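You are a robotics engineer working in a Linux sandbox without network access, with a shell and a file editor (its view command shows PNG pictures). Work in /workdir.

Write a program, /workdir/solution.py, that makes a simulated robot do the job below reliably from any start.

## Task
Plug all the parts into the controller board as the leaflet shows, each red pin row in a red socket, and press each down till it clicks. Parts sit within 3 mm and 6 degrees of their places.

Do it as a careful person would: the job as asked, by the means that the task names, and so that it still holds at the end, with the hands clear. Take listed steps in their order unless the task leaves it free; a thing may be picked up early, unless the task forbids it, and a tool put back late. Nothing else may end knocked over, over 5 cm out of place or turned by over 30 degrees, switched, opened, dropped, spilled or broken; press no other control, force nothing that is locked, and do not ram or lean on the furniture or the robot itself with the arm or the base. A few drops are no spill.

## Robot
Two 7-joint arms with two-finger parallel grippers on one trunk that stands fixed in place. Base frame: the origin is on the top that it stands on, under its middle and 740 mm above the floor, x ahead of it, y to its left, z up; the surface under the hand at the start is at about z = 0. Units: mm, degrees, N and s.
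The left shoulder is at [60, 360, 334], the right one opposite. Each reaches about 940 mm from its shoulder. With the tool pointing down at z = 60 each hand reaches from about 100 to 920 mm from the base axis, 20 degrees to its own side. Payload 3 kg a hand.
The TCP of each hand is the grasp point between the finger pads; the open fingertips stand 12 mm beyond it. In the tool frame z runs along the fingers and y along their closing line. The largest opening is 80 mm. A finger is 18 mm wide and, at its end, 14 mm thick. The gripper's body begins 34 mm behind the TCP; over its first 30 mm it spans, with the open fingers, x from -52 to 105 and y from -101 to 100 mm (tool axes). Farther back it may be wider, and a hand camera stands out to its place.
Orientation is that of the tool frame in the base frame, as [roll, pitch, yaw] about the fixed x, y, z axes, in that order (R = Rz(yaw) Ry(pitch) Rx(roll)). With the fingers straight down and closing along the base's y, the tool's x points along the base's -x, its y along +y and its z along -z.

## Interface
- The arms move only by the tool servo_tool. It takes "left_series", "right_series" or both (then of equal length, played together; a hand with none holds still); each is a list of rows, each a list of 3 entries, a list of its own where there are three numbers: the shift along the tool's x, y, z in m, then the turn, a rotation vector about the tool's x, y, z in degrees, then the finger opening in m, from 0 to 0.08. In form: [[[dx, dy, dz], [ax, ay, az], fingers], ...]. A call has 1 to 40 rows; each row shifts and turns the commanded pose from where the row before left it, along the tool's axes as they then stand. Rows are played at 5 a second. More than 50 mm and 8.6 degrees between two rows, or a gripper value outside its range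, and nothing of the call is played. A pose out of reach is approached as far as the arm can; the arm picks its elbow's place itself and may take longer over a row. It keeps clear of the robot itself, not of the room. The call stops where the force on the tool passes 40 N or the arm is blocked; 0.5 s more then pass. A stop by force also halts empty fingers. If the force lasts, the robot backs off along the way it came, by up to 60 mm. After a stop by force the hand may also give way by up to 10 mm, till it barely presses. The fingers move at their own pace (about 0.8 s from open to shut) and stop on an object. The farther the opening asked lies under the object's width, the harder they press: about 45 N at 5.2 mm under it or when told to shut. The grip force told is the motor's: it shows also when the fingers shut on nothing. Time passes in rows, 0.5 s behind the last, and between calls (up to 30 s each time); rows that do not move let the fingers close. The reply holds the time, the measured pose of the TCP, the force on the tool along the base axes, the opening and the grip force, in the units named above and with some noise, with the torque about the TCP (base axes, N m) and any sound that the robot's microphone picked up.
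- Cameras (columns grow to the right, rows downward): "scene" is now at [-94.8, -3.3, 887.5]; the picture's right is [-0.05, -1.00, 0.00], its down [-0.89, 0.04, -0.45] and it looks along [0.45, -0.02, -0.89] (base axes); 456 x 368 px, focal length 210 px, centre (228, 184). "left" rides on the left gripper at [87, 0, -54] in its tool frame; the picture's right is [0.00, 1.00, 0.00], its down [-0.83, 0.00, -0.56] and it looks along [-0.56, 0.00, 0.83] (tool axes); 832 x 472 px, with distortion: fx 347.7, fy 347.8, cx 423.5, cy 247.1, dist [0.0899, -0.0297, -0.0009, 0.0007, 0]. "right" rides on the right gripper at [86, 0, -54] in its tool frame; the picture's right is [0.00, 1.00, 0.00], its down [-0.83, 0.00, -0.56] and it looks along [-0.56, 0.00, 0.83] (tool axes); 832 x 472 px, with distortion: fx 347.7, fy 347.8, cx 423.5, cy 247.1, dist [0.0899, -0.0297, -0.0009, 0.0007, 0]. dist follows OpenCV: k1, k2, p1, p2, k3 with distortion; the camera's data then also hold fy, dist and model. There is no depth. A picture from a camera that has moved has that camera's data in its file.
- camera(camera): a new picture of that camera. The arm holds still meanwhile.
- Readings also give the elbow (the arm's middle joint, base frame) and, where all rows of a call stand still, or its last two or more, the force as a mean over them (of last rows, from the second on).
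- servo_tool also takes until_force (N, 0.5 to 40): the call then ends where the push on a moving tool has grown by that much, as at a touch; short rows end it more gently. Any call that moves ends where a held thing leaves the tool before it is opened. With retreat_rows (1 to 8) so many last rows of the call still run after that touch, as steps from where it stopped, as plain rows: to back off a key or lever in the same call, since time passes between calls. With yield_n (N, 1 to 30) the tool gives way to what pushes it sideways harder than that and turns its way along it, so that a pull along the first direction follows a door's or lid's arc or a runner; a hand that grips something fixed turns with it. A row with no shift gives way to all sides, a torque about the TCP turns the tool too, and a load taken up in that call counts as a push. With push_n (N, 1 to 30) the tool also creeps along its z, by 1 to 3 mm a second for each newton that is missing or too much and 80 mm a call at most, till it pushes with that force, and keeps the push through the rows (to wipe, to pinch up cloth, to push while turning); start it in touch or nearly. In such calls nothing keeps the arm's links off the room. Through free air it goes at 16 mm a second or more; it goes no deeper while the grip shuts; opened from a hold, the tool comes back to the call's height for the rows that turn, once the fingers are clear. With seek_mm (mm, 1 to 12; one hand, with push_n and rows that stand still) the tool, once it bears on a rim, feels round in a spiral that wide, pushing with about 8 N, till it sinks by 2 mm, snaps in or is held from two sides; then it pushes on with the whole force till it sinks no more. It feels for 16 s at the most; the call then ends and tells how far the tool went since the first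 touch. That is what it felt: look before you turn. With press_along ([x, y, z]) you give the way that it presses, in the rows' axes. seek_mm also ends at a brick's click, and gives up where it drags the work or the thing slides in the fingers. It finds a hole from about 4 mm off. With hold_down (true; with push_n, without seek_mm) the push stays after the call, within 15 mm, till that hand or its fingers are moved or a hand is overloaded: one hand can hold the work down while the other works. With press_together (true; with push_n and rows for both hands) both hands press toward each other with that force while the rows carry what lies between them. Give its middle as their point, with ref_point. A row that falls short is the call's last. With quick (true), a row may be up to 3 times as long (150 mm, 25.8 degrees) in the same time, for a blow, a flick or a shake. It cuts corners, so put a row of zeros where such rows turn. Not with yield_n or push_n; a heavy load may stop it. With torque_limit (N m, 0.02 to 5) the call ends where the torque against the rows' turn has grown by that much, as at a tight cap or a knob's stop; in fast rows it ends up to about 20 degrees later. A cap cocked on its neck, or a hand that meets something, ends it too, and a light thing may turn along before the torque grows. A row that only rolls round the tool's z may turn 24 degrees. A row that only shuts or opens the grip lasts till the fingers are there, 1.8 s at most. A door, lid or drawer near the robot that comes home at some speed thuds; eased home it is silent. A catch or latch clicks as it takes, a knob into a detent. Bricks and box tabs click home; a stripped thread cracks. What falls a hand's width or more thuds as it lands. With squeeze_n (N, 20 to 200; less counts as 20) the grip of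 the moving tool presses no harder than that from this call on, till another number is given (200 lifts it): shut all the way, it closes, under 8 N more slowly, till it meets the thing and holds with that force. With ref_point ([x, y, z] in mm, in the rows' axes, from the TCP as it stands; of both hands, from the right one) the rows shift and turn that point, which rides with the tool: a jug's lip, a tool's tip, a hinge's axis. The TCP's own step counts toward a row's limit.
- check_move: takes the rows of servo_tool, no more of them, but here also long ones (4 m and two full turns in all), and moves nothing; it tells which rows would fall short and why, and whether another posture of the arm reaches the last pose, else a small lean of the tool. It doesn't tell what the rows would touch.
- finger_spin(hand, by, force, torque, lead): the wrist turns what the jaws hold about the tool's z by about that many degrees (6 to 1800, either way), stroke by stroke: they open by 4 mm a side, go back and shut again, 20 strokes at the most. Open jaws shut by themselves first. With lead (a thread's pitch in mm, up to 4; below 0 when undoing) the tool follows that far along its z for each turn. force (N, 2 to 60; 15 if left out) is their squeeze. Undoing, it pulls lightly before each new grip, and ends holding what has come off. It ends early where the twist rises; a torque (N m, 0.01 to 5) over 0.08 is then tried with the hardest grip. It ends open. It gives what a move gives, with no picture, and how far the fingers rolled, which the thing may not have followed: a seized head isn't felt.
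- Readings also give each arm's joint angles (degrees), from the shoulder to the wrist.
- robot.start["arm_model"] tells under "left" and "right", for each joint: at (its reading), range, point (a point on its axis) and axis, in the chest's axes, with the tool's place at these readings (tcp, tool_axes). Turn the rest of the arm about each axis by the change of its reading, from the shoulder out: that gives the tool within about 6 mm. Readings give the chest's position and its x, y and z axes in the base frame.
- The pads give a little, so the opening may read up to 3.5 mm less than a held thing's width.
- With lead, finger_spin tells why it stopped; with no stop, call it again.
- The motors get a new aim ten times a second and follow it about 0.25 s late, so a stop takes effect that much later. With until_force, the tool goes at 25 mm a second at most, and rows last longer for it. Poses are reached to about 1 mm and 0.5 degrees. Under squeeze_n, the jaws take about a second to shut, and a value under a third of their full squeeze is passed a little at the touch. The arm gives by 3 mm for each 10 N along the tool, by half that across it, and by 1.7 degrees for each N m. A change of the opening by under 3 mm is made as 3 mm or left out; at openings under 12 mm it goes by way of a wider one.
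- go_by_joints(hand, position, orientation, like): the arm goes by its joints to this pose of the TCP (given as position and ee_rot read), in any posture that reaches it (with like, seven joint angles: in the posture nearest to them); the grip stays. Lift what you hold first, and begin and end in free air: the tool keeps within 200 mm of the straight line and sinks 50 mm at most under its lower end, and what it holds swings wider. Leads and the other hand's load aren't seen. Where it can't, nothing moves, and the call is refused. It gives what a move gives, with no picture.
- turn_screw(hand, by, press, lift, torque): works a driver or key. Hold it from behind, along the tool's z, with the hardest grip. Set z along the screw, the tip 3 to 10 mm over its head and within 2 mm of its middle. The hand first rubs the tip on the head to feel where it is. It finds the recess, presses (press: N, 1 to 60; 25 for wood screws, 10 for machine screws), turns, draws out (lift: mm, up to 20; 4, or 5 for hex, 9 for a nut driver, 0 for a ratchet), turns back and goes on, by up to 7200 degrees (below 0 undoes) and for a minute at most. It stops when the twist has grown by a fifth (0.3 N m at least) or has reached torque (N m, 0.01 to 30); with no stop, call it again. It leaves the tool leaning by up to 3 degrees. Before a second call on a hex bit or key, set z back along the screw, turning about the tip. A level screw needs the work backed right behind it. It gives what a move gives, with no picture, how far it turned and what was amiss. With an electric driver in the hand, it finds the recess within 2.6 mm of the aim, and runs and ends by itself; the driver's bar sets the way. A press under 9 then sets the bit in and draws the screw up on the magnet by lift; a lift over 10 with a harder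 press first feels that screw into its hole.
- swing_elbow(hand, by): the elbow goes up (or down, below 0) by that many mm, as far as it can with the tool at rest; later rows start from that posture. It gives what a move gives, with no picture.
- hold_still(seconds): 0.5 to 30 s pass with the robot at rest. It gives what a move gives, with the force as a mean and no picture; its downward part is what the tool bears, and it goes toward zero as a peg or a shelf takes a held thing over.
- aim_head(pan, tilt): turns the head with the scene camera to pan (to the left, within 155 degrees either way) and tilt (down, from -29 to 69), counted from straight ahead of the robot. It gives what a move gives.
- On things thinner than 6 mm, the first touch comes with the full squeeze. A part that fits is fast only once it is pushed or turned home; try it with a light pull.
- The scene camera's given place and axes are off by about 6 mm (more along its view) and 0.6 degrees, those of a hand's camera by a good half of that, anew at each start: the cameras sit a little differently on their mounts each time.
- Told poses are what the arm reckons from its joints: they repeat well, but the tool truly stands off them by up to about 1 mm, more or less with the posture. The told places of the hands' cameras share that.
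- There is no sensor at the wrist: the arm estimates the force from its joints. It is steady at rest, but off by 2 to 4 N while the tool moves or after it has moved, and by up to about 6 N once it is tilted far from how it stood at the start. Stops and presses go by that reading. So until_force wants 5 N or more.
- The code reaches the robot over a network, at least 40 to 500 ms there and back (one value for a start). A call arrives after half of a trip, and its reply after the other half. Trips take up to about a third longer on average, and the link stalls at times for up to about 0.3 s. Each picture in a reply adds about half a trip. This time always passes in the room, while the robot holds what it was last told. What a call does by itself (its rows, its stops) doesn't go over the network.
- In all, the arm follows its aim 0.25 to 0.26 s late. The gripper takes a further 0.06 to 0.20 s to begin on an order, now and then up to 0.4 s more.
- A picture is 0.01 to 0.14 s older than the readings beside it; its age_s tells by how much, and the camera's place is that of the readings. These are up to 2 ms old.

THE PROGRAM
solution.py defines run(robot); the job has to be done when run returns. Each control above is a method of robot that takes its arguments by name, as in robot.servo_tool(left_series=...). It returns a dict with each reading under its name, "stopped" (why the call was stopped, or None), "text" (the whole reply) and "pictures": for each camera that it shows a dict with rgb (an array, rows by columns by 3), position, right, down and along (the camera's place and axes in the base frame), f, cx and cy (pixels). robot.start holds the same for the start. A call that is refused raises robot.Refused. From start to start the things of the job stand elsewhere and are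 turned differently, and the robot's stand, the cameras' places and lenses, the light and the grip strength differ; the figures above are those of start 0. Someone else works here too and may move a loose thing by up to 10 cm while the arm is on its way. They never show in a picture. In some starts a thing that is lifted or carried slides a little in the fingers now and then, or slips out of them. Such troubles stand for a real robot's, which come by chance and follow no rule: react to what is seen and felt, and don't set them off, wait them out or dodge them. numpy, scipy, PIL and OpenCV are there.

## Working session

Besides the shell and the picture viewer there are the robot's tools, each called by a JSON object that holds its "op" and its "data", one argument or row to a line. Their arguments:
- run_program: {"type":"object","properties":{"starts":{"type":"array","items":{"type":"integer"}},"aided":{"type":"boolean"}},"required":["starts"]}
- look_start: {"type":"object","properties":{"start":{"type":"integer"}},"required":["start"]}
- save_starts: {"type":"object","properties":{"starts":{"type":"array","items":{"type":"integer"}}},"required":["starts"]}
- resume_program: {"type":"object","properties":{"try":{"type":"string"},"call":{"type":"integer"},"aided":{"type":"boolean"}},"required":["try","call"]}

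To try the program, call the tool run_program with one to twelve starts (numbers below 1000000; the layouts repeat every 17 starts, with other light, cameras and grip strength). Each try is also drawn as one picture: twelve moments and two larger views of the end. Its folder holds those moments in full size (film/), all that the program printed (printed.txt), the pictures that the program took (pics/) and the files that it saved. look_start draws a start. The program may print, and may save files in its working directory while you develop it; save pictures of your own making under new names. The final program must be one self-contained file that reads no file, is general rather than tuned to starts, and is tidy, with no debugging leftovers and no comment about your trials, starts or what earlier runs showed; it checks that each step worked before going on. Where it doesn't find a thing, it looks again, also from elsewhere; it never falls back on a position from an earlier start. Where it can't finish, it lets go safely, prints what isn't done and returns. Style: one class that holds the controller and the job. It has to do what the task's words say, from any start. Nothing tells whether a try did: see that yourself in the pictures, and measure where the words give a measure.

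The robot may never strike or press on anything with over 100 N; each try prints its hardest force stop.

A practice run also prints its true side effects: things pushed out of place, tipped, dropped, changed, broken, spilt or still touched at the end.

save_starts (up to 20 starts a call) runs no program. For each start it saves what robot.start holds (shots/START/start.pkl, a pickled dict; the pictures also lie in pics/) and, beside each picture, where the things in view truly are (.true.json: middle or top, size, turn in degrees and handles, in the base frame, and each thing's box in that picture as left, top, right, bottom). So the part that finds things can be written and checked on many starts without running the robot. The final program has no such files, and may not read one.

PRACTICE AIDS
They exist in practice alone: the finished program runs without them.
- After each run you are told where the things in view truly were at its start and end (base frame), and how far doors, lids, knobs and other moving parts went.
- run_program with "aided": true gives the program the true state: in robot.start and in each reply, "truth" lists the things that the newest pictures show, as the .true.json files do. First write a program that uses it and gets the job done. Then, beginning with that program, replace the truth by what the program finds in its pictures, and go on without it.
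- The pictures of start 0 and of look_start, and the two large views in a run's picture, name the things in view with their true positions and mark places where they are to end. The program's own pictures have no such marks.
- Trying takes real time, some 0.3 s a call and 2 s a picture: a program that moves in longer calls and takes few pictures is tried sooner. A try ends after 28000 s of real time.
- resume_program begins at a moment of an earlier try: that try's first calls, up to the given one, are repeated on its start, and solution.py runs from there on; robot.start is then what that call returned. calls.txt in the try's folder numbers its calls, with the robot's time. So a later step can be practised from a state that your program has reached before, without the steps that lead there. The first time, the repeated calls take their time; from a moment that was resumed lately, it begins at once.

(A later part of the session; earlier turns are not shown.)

```bash
cd /workdir && cat src/e_grips.py src/f_motion.py
```

```text
# ---------------------------------------------------------------------------------------------
# Choosing grips. Seven numbers make a grip: which pair of the part's faces, the angle of approach,
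# the fingertips' place on the face, the air on each side of it, and two angles of skew.
# ---------------------------------------------------------------------------------------------
HOPELESS = 11.0
GRIP_STEPS = np.array([0, 12, 2.5, 2.5, 1.5, 6, 6])


def faces(kind):
    """The pairs of opposite faces that the fingers can close on, from either side."""
    if kind.faces is None:
        spots, found = np.arange(80)[:, None] * [0.7548777, 0.5698403] % 1 * 2 - 1, []
        core = box(kind.shape.middle * UP, [*2 * kind.hull[:, 4, :2].min(0), kind.shape.size[2]])
        for axis, solid in enumerate([kind.hull[:kind.solid]] * 2 + [np.array([core] * kind.solid)]):
            half, across = solid[:, 4, axis], np.delete(np.eye(3), axis, 0)
            points = (solid[:, 3:4] + spots @ across * solid[:, 4:]).reshape(-1, 3)
            for k in np.nonzero((half < 35) & [(np.abs(half[:k] - half[k]) > 0.6).all() for k in range(len(half))])[0]:
                areas = 4 * solid[:, 4].prod(1) / half * (np.abs(half - half[k]) < 0.6)
                wider = np.array([placed(shift(z=1000 * (h < half[k] + 0.6)), b[None])[0] for h, b in zip(half, solid)])
                for y in (np.eye(3)[axis], -np.eye(3)[axis]):
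                    frame = pose(np.stack([np.cross(y, -across[1]), y, -across[1]], -1), solid[k, 3])
                    found.append((frame, 2 * half[k], np.abs(across @ solid[k, 4]), points,
                                  np.repeat(areas / len(spots), len(spots)), wider, axis == 2 and kind.pins))
        kind.faces = [np.array(column) for column in zip(*found)]
    return kind.faces


def crowding(gaps):
    """What it costs to leave only such gaps (mm)."""
    return 2 * np.logaddexp(0, (1.5 - gaps) / 0.35) + 0.8 * np.exp(-np.maximum(gaps, 0) / 3)


def swept(width, opening):
    """The room that a hand takes as it comes in open and then shuts."""
    coming = hand_boxes(opening)
    return np.concatenate([coming[..., :6, :, :], placed(shift(z=-17), coming[..., :2, :, :]),
                           hand_boxes(width)[..., :4, :, :], swollen(coming[..., 6:, :, :], 1)], -3)


def grips_of(kind, numbers):
    """Grips (n, 7) as poses of the tool in the part's frame, with a cost for how poorly they hold."""
    frame, width, _, points, areas, wider, on_pins = (column[numbers[:, 0].astype(int)] for column in faces(kind))
    _, lean, across, along, air, skew_x, skew_z = numbers.T
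    reach = shift(across, 0, along) @ pose(turn("y", lean)) @ shift(z=-TIP)
    skew = shift(z=TIP) @ pose(turn("x", skew_x) @ turn("z", skew_z)) @ shift(z=-TIP)
    grips = Record(tool=frame @ reach, coming=frame @ reach @ skew,
                   width=width, opening=np.clip(width + 2 * air, 15, 80),
                   rough=2.5 * on_pins + (np.hypot(skew_x, skew_z) / 14) ** 2)
    x, _, z = np.moveaxis(carry(inverse(grips.tool), points), -1, 0)
    slant = (width / 2 * np.sin(np.radians(np.abs(skew_x))))[:, None]
    touch = areas * np.clip((np.minimum(9 - np.abs(x), 8.75 - slant - np.abs(z - 3.25)) - 0.6) / 1.6, 0, 1) + 1e-5
    mean = lambda values: (values * touch).sum(1) / touch.sum(1)
    grips.touch = np.einsum("np,npk->nk", touch, points) / touch.sum(1, keepdims=True)
    grips.wobble = 1 / (mean(x * x + z * z) - mean(x) ** 2 - mean(z) ** 2 + 0.3)
    grips.boxes = swept(width, grips.opening)
    grips.cost = (8 / touch.sum(1) + 1.5 * grips.wobble + grips.rough / 3 + (air / 16) ** 2
                  + crowding(box_gaps(placed(grips.tool, grips.boxes[:, 8:10]), wider, 6).min(1))
                  + crowding(box_gaps(placed(grips.coming, np.delete(grips.boxes, np.s_[8:12], 1)),
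                                      kind.hull, 6).min(1) - 1))
    return grips


def some_of(grips, index):
    return Record(**{name: np.asarray(values)[index] for name, values in vars(grips).items()})


def bundled(grips):
    return Record(**{name: np.array([vars(grip)[name] for grip in grips]) for name in vars(grips[0])})


def hindrance(tools, grips, cost, obstacles):
    """A cost plus that of the obstacles round the tools. Callers raise these a little, as floors may be close."""
    hopeful = cost + grips.cost < 3 * HOPELESS
    boxes = placed(tools[hopeful], grips.boxes[hopeful])
    cost[hopeful] += crowding(box_gaps(boxes, obstacles, 7).min(-1))
    return cost


def firm(grips):
    """The cost of grips for anything more than putting a part somewhere else."""
    return grips.rough + grips.rough ** 3


def picking(T, obstacles):
    """The cost of grips for lifting a part that lies at T."""
    def cost(grips):
        tools = shift(z=2) @ T @ grips.coming
        return hindrance(tools, grips, (angle(tools[:, :3, 2], -UP) / 36) ** 4, obstacles)
    return cost


def seating(seats, obstacles):
    """The cost of grips for pressing a part into the best of its seats."""
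    def cost(grips):
        tilt, lever = angle(grips.tool[:, :3, 2], -UP), np.linalg.norm(grips.touch[:, :2], axis=1)
        strain = (tilt / 22) ** 2 + (tilt / 28) ** 4 + (lever / 6) ** 2 + 4 * grips.wobble + firm(grips)
        return np.min([hindrance(seat @ grips.tool, grips, strain.copy(), obstacles)
                       for seat in shift(z=1.4) @ seats], 0)
    return cost


def passing(first, second):
    """The cost of having both grips on a part at once."""
    return crowding(box_gaps(placed(first.tool, first.boxes), placed(second.tool, second.boxes), 8).min(-1) - 0.8)


def own_cost(kind, numbers, costs):
    grips = grips_of(kind, numbers)
    return grips, grips.cost + sum(cost(grips) for cost in costs)


def fair_grips(kind, costs, random):
    """A few hundred grips of all sorts that the list of costs allows."""
    face = random.integers(len(faces(kind)[0]), size=4000)
    place = random.uniform(-1, 1, (len(face), 2)) * np.minimum(faces(kind)[2][face] + 4, (14, 99))
    skews = random.uniform(-1, 1, (len(face), 2)) * (15, 45) * (random.random((len(face), 1)) < 0.4)
    air = random.uniform(3, 6, len(face)) + np.abs(skews[:, 1]) / 10
    numbers = np.column_stack([face, random.uniform(-180, 180, len(face)), place, air, skews])
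    for more in (1500, 1500, 0):
        cost = own_cost(kind, numbers, costs)[1]
        numbers = numbers[np.argsort(cost)[:max((cost < cost.min() + 4).sum(), 60)]]
        steps = random.normal(size=(more, 7)) * GRIP_STEPS * 1.3 * (random.random((more, 7)) < 0.4)
        numbers = np.vstack([random.permutation(numbers)[:500], random.choice(numbers, more) + steps])
    return numbers if cost.min() < 1.5 * HOPELESS else None


def plan_grips(kind, demands, random, held=None):
    """Chains of grips, each passed on to the next and each judged by its list of costs; the best come first."""
    def chain_cost(chains):
        grips, costs = zip(*(own_cost(kind, chains[:, k], costs) for k, costs in enumerate(demands)))
        links = [held] * (held is not None) + list(grips)
        return sum(costs) + sum(passing(a, b) for a, b in zip(links, links[1:]))

    columns = [fair_grips(kind, costs, random) for costs in demands]
    if any(column is None for column in columns):
        return []
    chains = np.stack([random.choice(column, 1500 * len(demands)) for column in columns], 1)
    chains = chains[np.argsort(chain_cost(chains))]
    styles = np.unique(np.round(chains[..., :2] / [1, 90]).reshape(len(chains), -1), axis=0, return_index=True)[1]
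    chains, rounds = chains[np.sort(styles)[:30]], 8 + 6 * len(demands)
    for k in range(rounds):
        steps = random.normal(size=(len(chains), 20) + chains.shape[1:]) * GRIP_STEPS * 0.13 ** (k / rounds)
        trials = chains[:, None] + steps * (random.random(steps.shape) < 0.5 / len(demands) ** 0.7)
        trials[:, 0], trials[:, 1::2, :, 5:] = chains, chains[:, None, :, 5:] * 0.7
        costs = chain_cost(trials.reshape((-1,) + chains.shape[1:])).reshape(trials.shape[:2])
        order = np.argsort(costs.min(1))[:max(28 - 2 * k, 12)]
        chains, costs = trials[order, costs.argmin(1)[order]], costs.min(1)[order]
    return [Record(cost=cost, grips=[some_of(grips_of(kind, chain), k) for k in range(len(chain))])
            for chain, cost in zip(chains, costs) if cost < HOPELESS]
HANDS = ("left", "right")
OTHER = {"left": "right", "right": "left"}
SIDE = {"left": 1, "right": -1}


class Assembler:
    """Drives the two arms and plugs the kit's parts into the controller board."""

    def __init__(self, robot):
        self.robot = robot
        self.reading = robot.start
        self.arms = {hand: read_arm(robot.start, hand) for hand in HANDS}
        self.aim = {hand: self.tool(hand) for hand in HANDS}
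        self.asked = {hand: robot.start[hand + "_width"] for hand in HANDS}
        self.held = dict.fromkeys(HANDS)
        self.lens = {hand: read_lens(robot.start["pictures"][hand]) for hand in HANDS}
        self.mount = {hand: inverse(self.tool(hand)) @ told_pose(robot.start["pictures"][hand]) for hand in HANDS}
        self.board = self.mat = self.leaflet = None
        self.clutter = np.zeros((0, 5, 3))
        self.parts, self.empty = [], []
        self.clicks = 0
        self.random = np.random.default_rng(0)

    # ----- readings and plain moves -----

    def tool(self, hand):
        rot = Rotation.from_euler("xyz", self.reading[hand + "_ee_rot"], degrees=True).as_matrix()
        return pose(rot, self.reading[hand + "_position"])

    def joints(self, hand):
        return np.array(self.reading[hand + "_joint angles"], float)

    def width(self, hand):
        return self.reading[hand + "_width"]

    def force(self, hand):
        return np.array(self.reading[hand + "_force"], float)

    def listen(self, reply):
        self.clicks += bool(re.search(r"heard:.*(snap|click)", reply["text"]))
        return reply

    def moved(self, hand, reply, goal):
        """Take in the reply to a move; tells whether the tool got to the goal, give or take its load."""
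        self.reading = self.listen(reply)
        slack = 5 + 0.4 * np.linalg.norm(self.force(hand))
        arrived = not reply["stopped"] and apart(self.tool(hand), goal)[0] < slack
        self.aim[hand] = goal if arrived else self.tool(hand)
        need("left the tool" not in (reply["stopped"] or ""), "it slips out of the fingers")
        return arrived

    def glide(self, hand, *stations, pace=25.0, rest=0, **options):
        """Lead the tool in straight lines through the poses; tells whether it got there."""
        rows, here, fingers = [], self.aim[hand], float(np.clip(self.asked[hand], 0, 80)) / 1000
        for there in stations:
            way, spin = there[:3, 3] - here[:3, 3], untwist(inverse(here) @ there)[3:]
            count = int(max(np.linalg.norm(way) / pace, np.degrees(np.linalg.norm(spin)) / 7)) + 1
            for _ in range(count):
                step = here[:3, :3].T @ way / count
                here = here @ twist(np.r_[step, spin / count])
                rows.append(([(step / 1000).tolist(), np.degrees(spin / count).tolist(), fingers], here))
        rows += [([[0, 0, 0], [0, 0, 0], fingers], here)] * rest
        for first in range(0, len(rows), 40):
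            series, poses = zip(*rows[first:first + 40])
            if not self.moved(hand, self.robot.servo_tool(**{hand + "_series": list(series)}, **options), poses[-1]):
                return False
        return True

    def fingers(self, hand, opening):
        self.asked[hand] = opening
        self.glide(hand, rest=1)

    def swing(self, hand, q):
        """Move by the joints to a posture; where the robot declines, in shorter moves."""
        goal = arm_shape(self.arms[hand], q[None])[0][0]
        try:
            reply = self.robot.go_by_joints(
                hand=hand, position=goal[:3, 3].tolist(), like=q.tolist(),
                orientation=Rotation.from_matrix(goal[:3, :3]).as_euler("xyz", degrees=True).tolist())
        except self.robot.Refused:
            if np.abs(q - self.joints(hand)).max() < 20:
                return self.glide(hand, goal, pace=15)
            way = np.linspace(self.joints(hand), q, 4)[1:]
            return all(self.swing(hand, p) and np.abs(p - self.joints(hand))[3:].max() < 12 for p in way)
        return self.moved(hand, reply, goal)

    # ----- room to move -----

    def load(self, hand, opening=None):
        """The boxes that ride with a tool, in its frame."""
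        boxes = hand_boxes(self.width(hand) if opening is None else opening)
        part = self.held[hand]
        return boxes if part is None else np.vstack([boxes, placed(part.grip, part.kind.hull)])

    def spacing(self, hand, q, load, other):
        """The gap (mm) that each of the postures q (n, 7) leaves to the other arm in its posture `other`."""
        tools, balls = arm_shape(self.arms[hand], q)
        other_tool, other_balls = arm_shape(self.arms[OTHER[hand]], other[None])
        boxes, other_boxes = placed(tools, load), placed(other_tool, self.load(OTHER[hand]))
        spans = np.linalg.norm(balls[:, :, None] - other_balls[:, None], axis=-1) - ARM_RADII
        gaps = [spans, point_gaps(balls, other_boxes), point_gaps(other_balls, boxes)]
        links = np.min([(gap.min(-1) - ARM_RADII).min(-1) for gap in gaps], 0)
        return np.minimum(links - 12, box_gaps(boxes, other_boxes, 50).min(-1))

    def room(self, hand, q, load, scenery, other=None):
        """The least gap that each of the postures leaves; the other arm is at rest unless told otherwise."""
        tools, balls = arm_shape(self.arms[hand], q)
        boxes = placed(tools, load)
        own = [0, 1, 2, 3, 6, 7]
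        gaps = [box_gaps(boxes, np.vstack([scenery, swollen(self.stand(), 5)])),
                (point_gaps(balls[:, 2:], scenery).min(-1) - ARM_RADII[2:]) / 2,
                point_gaps(balls[:, 8:], self.stand()).min(-1) - ARM_RADII[8:] - 8,
                point_gaps(balls[:, own], boxes).min(-1) - ARM_RADII[own]]
        other = self.rest_posture(OTHER[hand]) if other is None else other
        return np.min([gap.min(-1) for gap in gaps] + [self.spacing(hand, q, load, other)], 0)

    def stand(self):
        """The arms' feet and the head's mast."""
        boxes = [box((12, 0, 60), (120, 120, 120)), box((-10, 0, 450), (60, 60, 900), turn("y", -6))]
        for arm in self.arms.values():
            x, y, z = arm.shoulder
            boxes += [box((x - 42, y, 25), (230, 190, 50)), box((x, y, z / 2), (130, 130, z)),
                      box((x, y, z - 60), (125, 125, 120), turn("z", 45))]
        return np.array(boxes)

    def postures(self, hand, tools, load, scenery, gap, other=None):
        """The best posture for each tool pose, and its cost (infinite where there is none)."""
        arm = self.arms[hand]
        q, index = solve_arm(arm, tools)
        cost = awkwardness(arm, q) + np.abs(q - self.joints(hand)).max(-1) / 45
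        best, least = np.zeros((len(tools), 7)), np.full(len(tools), np.inf)
        for _ in range(4):
            order = np.lexsort((cost, index))
            tried = order[np.unique(index[order], return_index=True)[1]]
            tried = tried[np.isfinite(cost[tried])]
            if not len(tried):
                break
            free = self.room(hand, q[tried], load, scenery, other) >= gap
            best[index[tried[free]]], least[index[tried[free]]] = q[tried[free]], cost[tried[free]]
            last = np.zeros((len(tools), 7))
            last[index[tried]] = q[tried]
            cost[np.isfinite(least[index]) | (np.abs(q - last[index]).max(-1) < 15)] = np.inf
        return best, least

    def route(self, hand, goal):
        """Postures to pass on the way to the goal, so that each swing between them is clear."""
        arm, load, scenery = self.arms[hand], self.load(hand), self.scenery()
        start, other = self.joints(hand), self.joints(OTHER[hand])

        def clear(a, b):
            share = np.linspace(0, 1, int(np.abs(b - a).max() / 2) + 4)[:, None]
            q = a + share * (b - a)
            at = arm_shape(arm, q)[0][:, :3, 3]
            if (np.linalg.norm(at - at[0] - share * (at[-1] - at[0]), axis=1).max() > 170
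                    or at[:, 2].min() < min(at[0, 2], at[-1, 2]) - 40):
                return False
            gaps = self.room(hand, q, load, scenery, other)
            ends = np.linalg.norm(at - at[[0, -1], None], axis=-1) * 0.15 + gaps[[0, -1], None] - 2
            return (gaps >= np.minimum(ends.min(0), 14)).all()

        if clear(start, goal):
            return [goal]
        nodes = [start, goal]
        for end in (start, goal):
            T = arm_shape(arm, end[None])[0][0]
            for away in (shift(z=60) @ T, shift(z=150) @ T, shift(-40, 0, 260) @ T, T @ shift(z=-70),
                         shift(0, 120 * SIDE[hand], 80) @ T):
                path = follow(arm, end, away)
                nodes += [] if path is None else [path[-1]]
            nodes.append(np.r_[self.rest_posture(hand)[:6], end[6]])
        nodes.append((start + goal) / 2)
        blocked, passed = set(), set()
        for attempt in range(3):
            q = np.array(nodes)
            free = self.room(hand, q, load, scenery, other) > 5
            free[:2] = True
            times = np.abs(q[:, None] - q).max(-1) / 45 + 1.2
            while True:
                graph = times * (free[:, None] & free)
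                for a, b in blocked:
                    graph[a, b] = graph[b, a] = 0
                before = dijkstra(graph, indices=0, return_predecessors=True)[1]
                if before[1] < 0 or len(blocked) > 120 * (attempt + 1):
                    break
                chain = [1]
                while chain[0]:
                    chain.insert(0, before[chain[0]])
                for leg in zip(chain, chain[1:]):
                    if leg not in passed:
                        (passed if clear(*q[list(leg)]) else blocked).add(leg)
                        if leg in blocked:
                            break
                else:
                    return list(q[chain[1:]])
            share = self.random.random((25, 1))
            extra = start + share * (goal - start) + self.random.normal(0, 25, (25, 7)) - [0, 20, 0, 0, 0, 0, 0]
            nodes += list(np.clip(extra, arm.range[:, 0] + 12, arm.range[:, 1] - 12))
        return None

    def rest_posture(self, hand):
        """Drawn back over the arm's own side, with the wrist's roll left as it is."""
        return np.array([-12, -42, 0, 150, 0, 72, self.joints(hand)[6].clip(-170, 90)])

    def travel(self, hand, goal, other_stays=False):
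        """Take the arm to a posture, after sending the other arm out of the way if need be."""
        other = OTHER[hand]
        if np.abs(goal - self.joints(hand)).max() < 0.3:
            return True
        for attempt in range(int(other_stays), 3):
            fits = attempt or self.spacing(hand, goal[None], self.load(hand), self.joints(other))[0] > 40
            way = self.route(hand, goal) if fits else None
            if way is not None and all(self.swing(hand, q) for q in way):
                return True
            if attempt == 0:
                self.travel(other, self.rest_posture(other), other_stays=True)
            elif attempt == 1 and self.tool(hand)[2, 3] < 200:
                self.glide(hand, shift(z=70) @ self.aim[hand], pace=5, until_force=12)
        return False

    def stances(self, hand, starts, ends, load):
        """Postures at the tool poses `starts` from which it can go straight on to `ends`, and their costs."""
        arm, scenery = self.arms[hand], self.scenery()
        q, cost = self.postures(hand, starts, load, scenery, 4)
        for k in np.nonzero(np.isfinite(cost))[0]:
            path = follow(arm, q[k], ends[k])
            free = path is not None and self.room(hand, path[-1:], PALM[-1:], scenery)[0] > 3
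            cost[k] = cost[k] + awkwardness(arm, path[-1]) if free else np.inf
        return q, cost
```

```bash
cd /workdir && cat src/g_look.py src/h_stock.py
```

```text
    # ----- looking -----

    def ground(self, without=None):
        """The boxes that a loose part can lie on."""
        return np.vstack([placed(self.mat, np.vstack([TABLE.boxes, TRAY.boxes])), placed(self.board, BOARD_HULL),
                          *[placed(part.pose, part.kind.hull) for part in self.lying(without) if part.step]])

    def lying(self, without=None):
        """The parts that are in no hand."""
        return [part for part in self.parts if part.pose is not None and part is not without]

    def loose(self, without=None):
        return [part for part in self.lying(without) if part.step is None]

    def seats(self, step):
        """The poses in which a step's part sits in the board."""
        kind, x, y = step
        return self.board @ shift(x, y, SEAT) @ kind.twins[:1 if kind is KNOB else 2]

    def move_board(self, T):
        """Take a new pose for the board and for the parts in it."""
        for part in self.parts:
            if part.step:
                part.pose = T @ inverse(self.board) @ part.pose
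        self.board = T

    def scenery(self, without=None):
        """The boxes that the arms have to keep off."""
        if self.mat is None:
            return UNKNOWN_ROOM
        return np.vstack([self.ground(without), placed(self.mat, FENCES), placed(self.leaflet, LEAFLET.boxes),
                          self.clutter, *[placed(part.pose, part.kind.hull) for part in self.loose(without)]])

    def around(self, without=None, board=True):
        """What is known to be in the pictures, as one shape."""
        things = [(self.mat, TABLE), (self.mat, TRAY),
                  (np.eye(4), shaped(np.vstack([placed(self.leaflet, swollen(LEAFLET.boxes, 3)), self.clutter])))]
        things += [(part.pose, shaped(swollen(part.kind.hull, 1))) for part in self.lying(without)]
        things += [(self.tool(hand) @ part.grip, shaped(swollen(part.kind.hull, 1)))
                   for hand, part in self.held.items() if part not in (None, without)]
        return joined(*things, *[(self.board, BOARD)] * board)

    def look(self, hand):
        """A picture from a hand's camera, with the parts of the robot that may hide things in it."""
        self.glide(hand, rest=1)
        picture = self.listen(self.robot.camera(camera=hand))["pictures"][hand]
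        other, tool = OTHER[hand], self.tool(hand)
        balls = arm_shape(self.arms[other], self.joints(other)[None])[1][0]
        robot = np.vstack([placed(tool, swollen(hand_boxes(self.width(hand) + 2.5)[:6], 1)),
                           placed(self.tool(other), swollen(hand_boxes(self.width(other) + 2.5), 1.5)),
                           [box(ball, [1.8 * radius] * 3) for ball, radius in zip(balls, ARM_RADII)],
                           swollen(self.stand(), 6)])
        return Record(lens=self.lens[hand], image=picture["rgb"].astype(np.float32) / 255, hand=hand,
                      pose=tool @ self.mount[hand], robot=shaped(robot))

    def look_at(self, hand, target, distance, heading, pitch, leeway=20):
        """Take the camera to where it looks at a point along about this heading and downward pitch."""
        ways = grid(np.arange(-leeway, leeway + 1, 20), (0, 10, 20), (-30, 0, 30), (0, 25, 60))
        rot = (turn("z", heading + ways[:, 0]) @ turn("y", np.minimum(pitch + ways[:, 1], 90) - 90)
               @ LOOKING_DOWN @ turn("z", ways[:, 2]))
        cameras = pose(rot, target - rot[..., 2] * (distance + ways[:, 3:]))
        busy = self.held[OTHER[hand]] is not None
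        q, cost = self.postures(hand, cameras @ inverse(self.mount[hand]), self.load(hand), self.scenery(), 12,
                                self.joints(OTHER[hand]) if busy else None)
        cost += np.abs(ways) @ [0.6 / leeway ** 0.7, 0.12, 0.05, 0.1]
        for k in np.argsort(cost)[:2]:
            if cost[k] < 25 and self.travel(hand, q[k], other_stays=busy):
                return self.look(hand)
        return None

    # ----- getting to know the work place -----

    def find_kit(self, views):
        """Find the mat with the board on it, and the leaflet behind it, in pictures from high up."""
        shape = joined((np.eye(4), TRAY), (np.eye(4), shaped(BOARD.boxes[:2], BOARD.colour[:2])))
        patches = [whole_picture(view, TABLE) for view in views]
        places = grid(range(180, 600, 30), range(-360, 361, 30), range(-170, 0, 10))
        T = pose(turn("z", places[:, 2]), places * [1, 1, 0])
        T = climb(shape, patches, T[np.argsort(-rate(shape, patches, T, 12))[:6]], (15, 15, 0), (0, 0, 4),
                  (8, 8, 4, 4, 2, 2, 2))[0]
        if judge(shape, patches, T).mean < 0.8:
            return False
        self.mat = T
        self.move_board(T)
        self.find_leaflet(views)
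        return True

    def find_leaflet(self, views):
        """Find the line behind the mat where the bare table ends and the leaflet begins."""
        places = grid(range(-150, 151, 20), range(134, 330, 8), range(-16, 17, 4))
        T = self.mat @ pose(turn("z", places[:, 2]), places * [1, 1, 0])
        patches = [whole_picture(view, joined((self.mat, TABLE), (self.mat, TRAY))) for view in views]
        T = T[np.argsort(-rate(LEAFLET_FOOT, patches, T, 4))[:6]]
        self.leaflet = climb(LEAFLET_FOOT, patches, T, (8, 5, 0), (0, 0, 2), (3, 3, 1.5, 1.5, 1, 1))[0]

    def sight_board(self, view, turns=(0,)):
        """The pose of the bare board as one picture shows it, or None."""
        patches = cuts([view], corners(placed(self.board, BOARD.boxes)), 20, self.around(board=False))
        found = []
        for T in self.board @ pose(turn("z", np.array(turns))):
            T = climb(BOARD, patches, np.array([T] * 3), (5, 5, 3), (0.2, 0.2, 1), (3, 3, 1.5, 1.5, 0.7, 0.7))[0]
            found.append(judge(BOARD, patches, align(BOARD, patches, T, 50, 50, smears=(2, 2, 1, 1, 0.5, 0.5, 0, 0))))
        found = max(found, key=lambda one: one.score)
        return found.pose if found.mean > 1.2 and found.seen > 0.5 else None

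    def sight_pads(self, views, mount, opening):
        """Where the camera sees the point between its hand's open pads, given about how it is mounted."""
        shape, hidden = finger_pads(opening), placed(shift(y=opening / 2), PAD_COVERS)
        hidden = shaped(np.vstack([hidden, placed(HALF_TURNS[1], hidden)]))
        patches = [cut(Record(lens=view.lens, image=view.image, pose=mount, robot=hidden), corners(shape.boxes), 6,
                       NOTHING) for view in views]
        return (inverse(mount) @ align(shape, patches, np.eye(4), 20, 1e-3, smears=(3, 2, 2, 1, 1, 0.5, 0, 0)))[:3, 3]

    def calibrate(self, hand):
        """Learn how a camera truly sits on its hand, from the board and the hand's own pads."""
        views, cameras, boards = [], [], []
        for heading, pitch in ((0, 75), (-90, 55), (-170, 75), (-45, 65), (45, 70)):
            view = self.look_at(hand, carry(self.board, PCB * UP), 230, heading * SIDE[hand], pitch)
            board = view and self.sight_board(view, (0,) if boards else (0, 180))
            if board is not None:
                self.move_board(upright(board))
                views.append(view)
                cameras.append(view.pose)
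                boards.append(inverse(view.pose) @ board @ shift(z=PCB))
            if len(views) == 3:
                break
        else:
            return []
        board_at = lambda x: self.board @ twist([*x[6:9], 0, 0, x[9]])

        def misfit(x, pads):
            error = twist(x[:6])
            off = untwist(inverse(board_at(x) @ shift(z=PCB)) @ np.array(cameras) @ error @ np.array(boards))
            return np.r_[(off / np.repeat([0.5, 0.002], 3)).ravel(), x[:6] / np.repeat([3, 0.006], 3),
                         board_at(x)[2, 3] / 2, carry(self.mount[hand] @ error, pads).ravel() / 0.3]

        x = least_squares(misfit, np.zeros(10), loss="soft_l1", x_scale="jac", args=(np.zeros((0, 3)),)).x
        pads = self.sight_pads(views, self.mount[hand] @ twist(x[:6]), self.width(hand))
        x = least_squares(misfit, x, loss="soft_l1", x_scale="jac", args=(pads,)).x
        self.move_board(board_at(x))
        for camera in (self.mount[hand], *[view.pose for view in views]):
            camera[:] = camera @ twist(x[:6])
        return views

    def survey(self, hand, places):
        """Pictures straight down on places given in the mat's frame."""
        views = [self.look_at(hand, carry(self.mat, (x, y, MAT)), 280, heading, 85, 40) for x, y, heading in places]
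        return [view for view in views if view]

    def get_bearings(self, jitter=0):
        """Find the kit, calibrate the cameras on it, and take pictures of all that lies round it."""
        for hand in HANDS:
            self.asked[hand] = 80
            self.glide(hand, shift(z=max(350 - self.tool(hand)[2, 3], 1)) @ self.tool(hand))
        overviews = []
        for x, y in ((330, 190), (430, 260), (260, 130)):
            overviews += [self.look_at(hand, np.array([x, y * SIDE[hand], 0]), 480, 0, 85) for hand in HANDS]
            if self.find_kit([view for view in overviews if view]):
                break
        else:
            return []
        near, wide, boards = [], [], []
        for hand in HANDS:
            self.travel(OTHER[hand], self.rest_posture(OTHER[hand]))
            views, side = self.calibrate(hand), SIDE[hand]
            if not views:
                return []
            boards.append(self.board)
            near += views
            wide += self.survey(hand, [(-250 * side, -90, -60 * side), (-230 * side, 90, 0)]
                                + self.random.normal(0, jitter, (2, 3)))
        self.move_board(boards[0] @ twist(untwist(inverse(boards[0]) @ boards[1]) / 2))
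        self.mat = self.board @ pose(turn("z", 180 * (self.board[1, 0] * self.mat[1, 0] < 0)))
        patches = [whole_picture(view, shaped(placed(self.board, BOARD.boxes[:2]))) for view in wide]
        self.mat = align(TRAY, patches, self.mat, (20, 20, 0.01), (0.01, 0.01, 10), smears=(2, 1, 1, 0))
        self.find_leaflet(wide)
        return near + wide
    # ----- finding the parts -----

    def missing(self):
        """The kinds of which fewer parts are known than the leaflet asks for, once for each lacking part."""
        return [kind for kind in KINDS for _ in range(sum(step[0] is kind for step in STEPS)
                                                      - sum(part.kind is kind for part in self.parts))]

    def top_view(self, views):
        """Points a little over the ground, 2 mm apart, and how much each colour stands out there."""
        xs, ys = np.arange(-540, 541, 2), np.arange(-320, 321, 2)
        points = carry(self.mat, grid(xs, ys, [0]))
        on_mat = (np.abs(grid(xs, ys)) < TRAY.size[:2] / 2).all(1)
        points[on_mat, 2] = floor_heights(points[on_mat, :2], self.ground()[:8])
        points[:, 2] += 7
        total, weights, around = np.zeros((len(COLOUR), len(points)), np.float32), 1e-6, self.around()
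        for view in views:
            patch = whole_picture(view, around)
            v, u, seen = sighted(patch, points)
            weight = seen * (200 / np.linalg.norm(points - view.pose[:3, 3], axis=1)).astype(np.float32) ** 2
            total += np.maximum(evidence(patch, range(len(COLOUR)))[:, v, u], 0) * weight
            weights = weights + weight
        total *= point_gaps(points, np.vstack([self.stand(), self.clutter])).min(1) > 14
        colours = (total / weights).reshape(-1, len(xs), len(ys))
        thick = cv2.morphologyEx(colours.max(0), cv2.MORPH_OPEN, np.ones((3, 3), np.uint8))
        return points.reshape(len(xs), len(ys), 3), np.minimum(colours, thick)

    def note_clutter(self, points, colours):
        """Whatever stands out and is broader than any part is something to keep off."""
        foreign = (blur(colours[COLOUR["foreign"]], 1) > 1.8).astype(np.uint8)
        disc = cv2.getStructuringElement(cv2.MORPH_ELLIPSE, (27, 27))
        broad = cv2.morphologyEx(foreign, cv2.MORPH_OPEN, disc)
        for _ in range(15):
            broad = cv2.dilate(broad, None) & foreign
        cells = points[5::10, 5::10][blur(broad.astype(np.float32), 3)[5::10, 5::10] > 0.3]
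        self.clutter = np.array([box((x, y, 20), (26, 26, 40), self.mat[:3, :3]) for x, y, _ in cells]).reshape(-1, 5, 3)

    def patches_at(self, views, spot, kind, without=None, count=3):
        """The clearest few pictures of the place where a part may be."""
        room, around, found = corners(box(spot, [0.8 * np.linalg.norm(kind.shape.size)] * 3)), self.around(without), []
        for view in sorted(views, key=lambda view: np.linalg.norm(view.pose[:3, 3] - spot)):
            patch = cut(view, room, 3, around) if len(found) < count else None
            if patch and sighted(patch, spot + 4 * UP + grid((-6, 0, 6), (-6, 0, 6), [0]))[2].mean() > 0.6:
                found.append(patch)
        return found

    def take_stock(self, views, first=False):
        """Add the missing parts that the pictures show, the surest first."""
        tried = {}
        for least, spill in ((22, 0.35), (14, 0.7), (9, 1.5)):
            if not self.missing():
                break
            points, colours = self.top_view(views)
            if first and not tried:
                self.note_clutter(points, colours)
                points, colours = self.top_view(views)
            offers = []
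            for kind in [kind for kind in KINDS if kind in self.missing()]:
                heat = blur(colours[kind.shape.palette].max(0) + colours[kind.shape.colour[0]], kind.shape.size.max() / 10)
                for spot in [spot for other, spot in self.empty if other is kind]:
                    heat[np.linalg.norm(points[..., :2] - spot[:2], axis=-1) < 10] = 0
                for _ in range(self.missing().count(kind) + 2):
                    peak = np.unravel_index(heat.argmax(), heat.shape)
                    if heat[peak] < 0.4:
                        break
                    heat[np.linalg.norm(points - points[peak], axis=-1) < 0.8 * kind.shape.size.max()] = 0
                    if (kind.name, peak) not in tried:
                        patches = self.patches_at(views, points[peak], kind)
                        tried[kind.name, peak] = patches and search(kind, patches, points[peak], self.ground())
                    offers += [(kind, tried[kind.name, peak])] if tried[kind.name, peak] else []
            for kind, found in sorted(offers, key=lambda offer: -offer[1].edges - offer[1].score / 60):
                others = np.vstack([NOTHING.boxes, *[placed(part.pose, part.kind.hull) for part in self.lying()]])
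                if (kind in self.missing() and found.edges > least and found.spill < min(spill, found.mean + 0.4)
                        and box_gaps(placed(found.pose, kind.hull), others).min() > -2):
                    self.parts.append(Record(kind=kind, pose=alike(kind, found.pose, self.board), lead=0.0,
                                             grip=None, hold=None, step=None, clicked=False, tries=0))

    def forget(self, part, spot):
        """Give up where a part was thought to be, and look for it round that spot."""
        covered = [other for other in self.loose() if np.linalg.norm(other.pose[:2, 3] - spot[:2]) < 50]
        self.parts = [other for other in self.parts if other is not part and other not in covered]
        hand, (x, y, _) = HANDS[int(spot[1] < 0)], carry(inverse(self.mat), spot)
        self.take_stock(self.survey(hand, [(x + 45 * way, y.clip(-110, 90), 40 * (way - SIDE[hand])) for way in (-1, 1)]))

    def close_views(self, spot):
        """Two pictures of a spot from different sides."""
        views, near = [], HANDS[int(spot[1] < 0)]
        for hand, heading in ((near, -65), (near, 15), (near, -140), (OTHER[near], -65), (OTHER[near], 15)):
            heading = heading * SIDE[hand] + self.random.normal(0, 8)
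            view = self.look_at(hand, spot, 170, heading, 62, 40) if len(views) < 2 else None
            views += [view] if view else []
        return views

    def inspect(self, part):
        """Measure a loose part from close by; tells whether it is where it was thought to be."""
        kind, spot = part.kind, middle_of(part.kind, part.pose)
        patches = self.patches_at(self.close_views(spot), spot, kind, part)
        found = patches and search(kind, patches, spot, self.ground(), [part.pose])
        if not (found and found.edges > 10.5 and found.share > 0.2 and found.mean > found.spill - 0.9):
            self.empty += [(kind, spot)] * (part.tries == 0)
            self.forget(part, spot)
            return False
        part.pose, part.lead = grounded(kind, alike(kind, found.pose, part.pose), self.ground()), found.lead
        return True

    def start_afresh(self):
        """Look the whole work place over again, from other places, for all parts that are not plugged in."""
        views = self.get_bearings(jitter=25)
        if views:
            self.parts = [part for part in self.parts if part.step]
            self.take_stock(views)

    def locate(self, kind):
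        """A loose part of a kind, measured just now."""
        self.empty = []
        for _ in range(4):
            parts = sorted([part for part in self.loose() if part.kind is kind], key=lambda part: part.tries)
            if not parts:
                self.start_afresh()
            elif self.inspect(parts[0]):
                return parts[0]
        raise Setback("it is nowhere to be seen")

    def measure(self, part, views, T, doubt, slip=None):
        """Fit a part that should be at T. It may also have slipped, if that explains the pictures better."""
        kind = part.kind
        patches = cuts(views, corners(placed(T, kind.hull)), 14, self.around(part))
        need(patches, "it is out of sight")
        found = refine(kind, patches, T, doubt, part.lead)
        if slip:
            starts = climb(kind.shape, patches, np.array([T] * 4), *slip[:2], (1, 0.7, 0.5, 0.3), *slip[2:])
            slipped = max((refine(kind, patches, start, slip, part.lead, T)
                           for start in distinct(kind, np.array([T, *starts]), 1.5, 5, 3)), key=lambda one: one.edges)
            found = slipped if slipped.edges > 1.04 * found.edges + 0.2 else found
        found.pose, found.patches = alike(kind, found.pose, T), patches
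        return found
```

```bash
cd /workdir && cat src/i_handle.py
```

```text
    # ----- picking up, passing on and putting down -----

    def obstacles(self, spot, without):
        boxes = self.scenery(without)
        return boxes[point_gaps(spot[None], boxes)[0] < 150]

    def seat_cost(self, part, seats):
        return seating(seats, self.obstacles(seats[0, :3, 3], part))

    def seat_stances(self, hand, step, grips, part):
        """For grips that carry their parts to a step's seats: the postures over those, and the costs."""
        seats = self.seats(step)
        tools = (seats[:, None] @ grips.tool).reshape(-1, 4, 4)
        q, cost = self.stances(hand, shift(z=45) @ tools, tools, hand_boxes(grips.opening.max()))
        strain = np.array([self.seat_cost(part, seat[None])(grips) for seat in seats])
        return q.reshape(len(seats), -1, 7), 0.25 * cost.reshape(len(seats), -1) + strain - strain.min(0), strain

    def choose_grip(self, part, step):
        """The hand, the grip and the posture to begin with, by the easiest way from here into the socket."""
        pick, offers = picking(part.pose, self.obstacles(part.pose[:3, 3], part)), []
        plans = [([[pick]], 12)]
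        if step:
            put = self.seat_cost(part, self.seats(step))
            plans = [([[pick, put]], 0), ([[pick, firm], [put]], 1.5), ([[pick, firm], [firm], [put]], 4), *plans]
        for demands, trouble in plans:
            if offers and min(offer[0] for offer in offers) < trouble + 4.5:
                break
            chains = plan_grips(part.kind, demands, self.random)
            for hand in HANDS if chains else ():
                first, last = (bundled([chain.grips[k] for chain in chains]) for k in (0, -1))
                tools = part.pose @ first.coming
                q, cost = self.stances(hand, tools @ shift(z=-50), tools, hand_boxes(first.opening.max()))
                cost = 0.25 * cost + [trouble + chain.cost for chain in chains]
                if demands != [[pick]]:
                    cost += self.seat_stances(hand if len(demands) % 2 else OTHER[hand], step, last, part)[1].min(0)
                cost += self.random.exponential(0.7 * part.tries, len(cost))
                if np.isfinite(cost.min()):
                    offers.append((cost.min(), hand, some_of(first, cost.argmin()), q[cost.argmin()]))
        return min(offers, key=lambda offer: offer[0])[1:] if offers else None

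    def reach(self, hand, goal, floor=None):
        """Feel the open fingers' way to a pose. If a floor lies just under it, find that by touch first."""
        self.glide(hand, goal @ shift(z=(inverse(goal) @ self.tool(hand))[2, 3]))
        if self.glide(hand, goal @ shift(z=-4), pace=5, until_force=9):
            free = self.glide(hand, goal if floor is None else shift(z=-floor - 1.5) @ goal, pace=1.5, until_force=6)
            above = self.tool(hand)[2, 3] - goal[2, 3]
            if floor is not None and above < 2.5:
                goal = goal if free else shift(z=above + max(floor, 0.3)) @ goal
                self.glide(hand, goal)
        return goal if apart(self.tool(hand), goal)[0] < 2.5 else None

    def back_off(self, hand, mm=45):
        return self.glide(hand, self.tool(hand) @ shift(z=-mm), pace=5, until_force=15)

    def grasp(self, hand, part, grip, goal):
        """Shut the fingers that have come to the goal; if they hold no such part, draw back and give up."""
        if goal is not None:
            self.fingers(hand, 0)
        if goal is None or self.width(hand) < 2 or (abs(self.width(hand) + 1 - grip.width) > 3 and grip.rough < 1.5):
            self.fingers(hand, grip.opening)
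            self.back_off(hand)
            raise Setback("the fingers do not get hold of it")
        short = (inverse(self.tool(hand)) @ goal)[:3, 3] * [1, 0, 1]
        part.grip, part.hold, part.pose = shift(*short) @ inverse(grip.tool), grip, None
        self.held[hand] = part

    def pull_free(self, hand, height=10):
        """Lift gently; a part that sticks is rocked until it comes."""
        start = self.tool(hand)
        for rock in np.tile([[1.5, 0], [0, 1.5]], (5, 1)):
            if self.glide(hand, shift(z=height) @ start, pace=1.5, until_force=10) or self.width(hand) < 2:
                return
            pulled = shift(z=self.tool(hand)[2, 3] + 3.5 - start[2, 3]) @ start
            self.glide(hand, pulled @ shift(*rock), pulled @ shift(*-rock), pulled, pace=1.5, rest=1)
            if self.tool(hand)[2, 3] > start[2, 3] + height - 2:
                return
            self.glide(hand, self.tool(hand))
        self.let_go(hand)
        raise Setback("it sticks fast")

    def pick_up(self, part, step):
        """Take a loose part; returns the hand that has it, or None if the fingers have no room round it."""
        choice = self.choose_grip(part, step)
        part.tries += 1
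        if choice is None:
            return None
        hand, grip, q = choice
        self.fingers(hand, grip.opening)
        need(self.travel(hand, q), "the arm finds no way to it")
        found = self.measure(part, [self.look(hand)], part.pose, ((1.5, 1.5, 0.6), 1.5))
        off, turned = apart(found.pose, part.pose)
        need(found.edges > 4 and found.share > 0.15 and off < 5 and turned < 10, "it has been moved")
        part.pose, part.lead = found.pose, found.lead
        goal = part.pose @ grip.coming
        tips = corners(placed(goal, hand_boxes(grip.opening)[:2])).reshape(-1, 3)
        floor = (tips[:, 2] - floor_heights(tips[:, :2], self.ground())).min()
        self.grasp(hand, part, grip, self.reach(hand, goal, floor if abs(floor) < 2 else None))
        self.pull_free(hand)
        self.glide(hand, shift(z=50) @ self.aim[hand], pace=15)
        need(self.width(hand) > 2, "it slips out of the fingers")
        return hand

    def side_view(self, hand):
        """The other camera's picture, if it can be had, of the far side of a hand's part."""
        part, tool = self.held[hand], self.tool(hand)
        heading = np.degrees(np.arctan2(tool[1, 0], tool[0, 0]))
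        view = self.look_at(OTHER[hand], middle_of(part.kind, tool @ part.grip), 185, heading, 25, 100)
        self.travel(OTHER[hand], self.rest_posture(OTHER[hand]), other_stays=True)
        return [view] if view else []

    def examine(self, hand, views, fresh=False):
        """Measure how a part sits in the fingers; between the pads it mostly slides and swivels."""
        need(self.width(hand) > 2, "it slips out of the fingers")
        part, tool = self.held[hand], self.tool(hand)
        doubt = ((1.2, 0.4, 1), (1.5, 4, 2)) if fresh else ((0.7, 0.4, 0.5), (1, 1.2, 1))
        expected, doubt, slip = tool @ part.grip, (*doubt, tool[:3, :3]), ((3, 1, 3), (5, 12, 4), tool[:3, :3])
        found = self.measure(part, views, expected, doubt, slip)
        if found.share < 0.25 and len(views) == 1:
            found = self.measure(part, views + self.side_view(hand), expected, doubt, slip)
        if found.share < 0.25:
            middles = [middle_of(part.kind, expected), carry(tool, 10 * UP)]
            elsewhere = max(search_free(part.kind, found.patches, middles), key=lambda one: one.edges)
            found = elsewhere if elsewhere.edges > 1.3 * found.edges + 2 else found
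        need(found.edges > 3 and found.share > 0.12, "it cannot be made out in the fingers")
        part.grip, part.lead = inverse(tool) @ found.pose, found.lead
        part.hold.tool = inverse(part.grip)

    def meeting(self, giver, grip):
        """Postures in which one hand holds its part out and the other stands before it, or None."""
        taker, scenery = OTHER[giver], self.scenery()
        tools = {giver: self.held[giver].hold.tool, taker: grip.tool}
        askew = sum(angle(TURNS @ tools[hand][:3, 2], np.array([0.15, -SIDE[hand], -0.9])) ** 2 for hand in HANDS)
        foam = min(carry(self.mat, grid((-220, 220), [0], [0]))[:, 1], key=abs)
        places = grid((330, 410), (0, foam), (140, 220, 300))
        P = pose(TURNS[np.argsort(askew)[:30], None], places).reshape(-1, 4, 4)
        give, cost = self.postures(giver, P @ tools[giver], self.load(giver), scenery, 15)
        take, more = self.postures(taker, P @ grip.tool @ shift(z=-50), hand_boxes(grip.opening), scenery, 15)
        cost += more + P[:, 2, 3] / 60 + 1.5 * (P[:, 1, 3] == 0)
        for k in np.argsort(cost)[:min(15, np.isfinite(cost).sum())]:
            coming = follow(self.arms[taker], take[k], P[k] @ grip.tool)
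            leaving = follow(self.arms[giver], give[k], P[k] @ tools[giver] @ shift(z=-50))
            if (coming is not None and leaving is not None
                    and self.room(taker, take[k:k + 1], hand_boxes(grip.opening), scenery, give[k])[0] > 8
                    and self.room(taker, coming[-1:], PALM[-1:], scenery, give[k])[0] > 5
                    and self.room(giver, leaving[-1:], PALM, scenery)[0] > 8):
                return cost[k], give[k], take[k]
        return None

    def choose_meeting(self, giver, step):
        """The other hand's grip and both postures for passing a part on, on the easiest way to its socket."""
        part, offers = self.held[giver], []
        put = self.seat_cost(part, self.seats(step))
        for demands, hand, trouble in (([[put]], OTHER[giver], 0), ([[firm], [put]], giver, 2.5)):
            if offers and min(offer[0] for offer in offers) < trouble + 5:
                break
            chains = plan_grips(part.kind, demands, self.random, part.hold)
            if chains:
                cost = self.seat_stances(hand, step, bundled([chain.grips[-1] for chain in chains]), part)[1].min(0)
                cost += [trouble + chain.cost for chain in chains]
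                for k in np.argsort(cost)[:min(4, np.isfinite(cost).sum())]:
                    meeting = self.meeting(giver, chains[k].grips[0])
                    offers += [(cost[k] + 0.15 * meeting[0], chains[k].grips[0], *meeting[1:])] if meeting else []
        need(offers, "the other hand cannot take it over")
        return min(offers, key=lambda offer: offer[0])[1:]

    def hand_over(self, giver, step):
        """Pass a part to the other hand for a better grip; returns the hand that has it in the end."""
        part, taker = self.held[giver], OTHER[giver]
        grip, give, take = self.choose_meeting(giver, step)
        self.fingers(taker, grip.opening)
        need(self.travel(giver, give) and self.travel(taker, take, other_stays=True), "the hands do not meet")
        view, planned = self.look(taker), part.hold.tool
        self.examine(giver, [self.look(giver), view])
        if apart(planned, part.hold.tool)[1] > 20 or passing(part.hold, grip) > 5:
            return giver
        found = self.measure(part, [view], self.tool(giver) @ part.grip, (0.8, 0.3))
        opening = part.hold.opening
        self.grasp(taker, part, grip, self.reach(taker, found.pose @ grip.tool))
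        self.held[giver] = None
        self.fingers(giver, opening)
        self.back_off(giver, 50)
        self.examine(taker, [self.look(taker), self.look(giver)], fresh=True)
        return taker

    def let_go(self, hand):
        part, self.held[hand] = self.held[hand], None
        part.pose = self.tool(hand) @ part.grip
        self.fingers(hand, max(part.hold.opening, self.width(hand) + 5))
        self.back_off(hand)

    def put_down(self, hand):
        """Lay a hand's part on a free, level spot within easy reach."""
        spots = carry(self.mat, grid(range(-420, 421, 20), range(-80, 81, 20), [0]))
        floors = floor_heights(spots[:, None, :2] + grid((-35, 0, 35), (-35, 0, 35)), self.ground())
        spots[:, 2] = floors.max(1)
        others = np.vstack([self.stand(), self.scenery()[len(self.ground()):]])
        cost = (np.linalg.norm(spots - self.tool(hand)[:3, 3], axis=1) / 80 + np.abs(spots[:, 1]) / 200
                + np.maximum(350 - spots[:, 0], 0) / 25 + np.maximum(55 - point_gaps(spots, others).min(1), 0) / 4
                + 99 * ((np.ptp(floors, axis=1) > 1) | (spots[:, 2] > FOAM + 1)))
        best, rot = np.argsort(cost)[:36:2], turn("z", np.arange(0, 360, 45)) @ DOWN
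        depth = corners(self.load(hand))[..., 2].max()
        tools = pose(rot, spots[best, None] + depth * UP).reshape(-1, 4, 4)
        q, effort = self.stances(hand, shift(z=50) @ tools, tools, self.load(hand))
        for k in np.argsort(effort + 2 * np.repeat(cost[best], len(rot)))[:min(8, np.isfinite(effort).sum())]:
            if self.travel(hand, q[k]):
                self.glide(hand, shift(z=6) @ tools[k], pace=5, until_force=9)
                break
        self.glide(hand, shift(z=-self.tool(hand)[2, 3]) @ self.aim[hand], pace=2, until_force=6)
        self.let_go(hand)

    def empty_hands(self):
        """Put down what is held, and look for what has been lost."""
        for hand, part in self.held.items():
            if part is None:
                continue
            self.glide(hand, rest=4)
            if self.width(hand) > 2:
                self.put_down(hand)
            else:
                self.held[hand] = None
                self.fingers(hand, 80)
                self.forget(part, self.tool(hand)[:3, 3])
```

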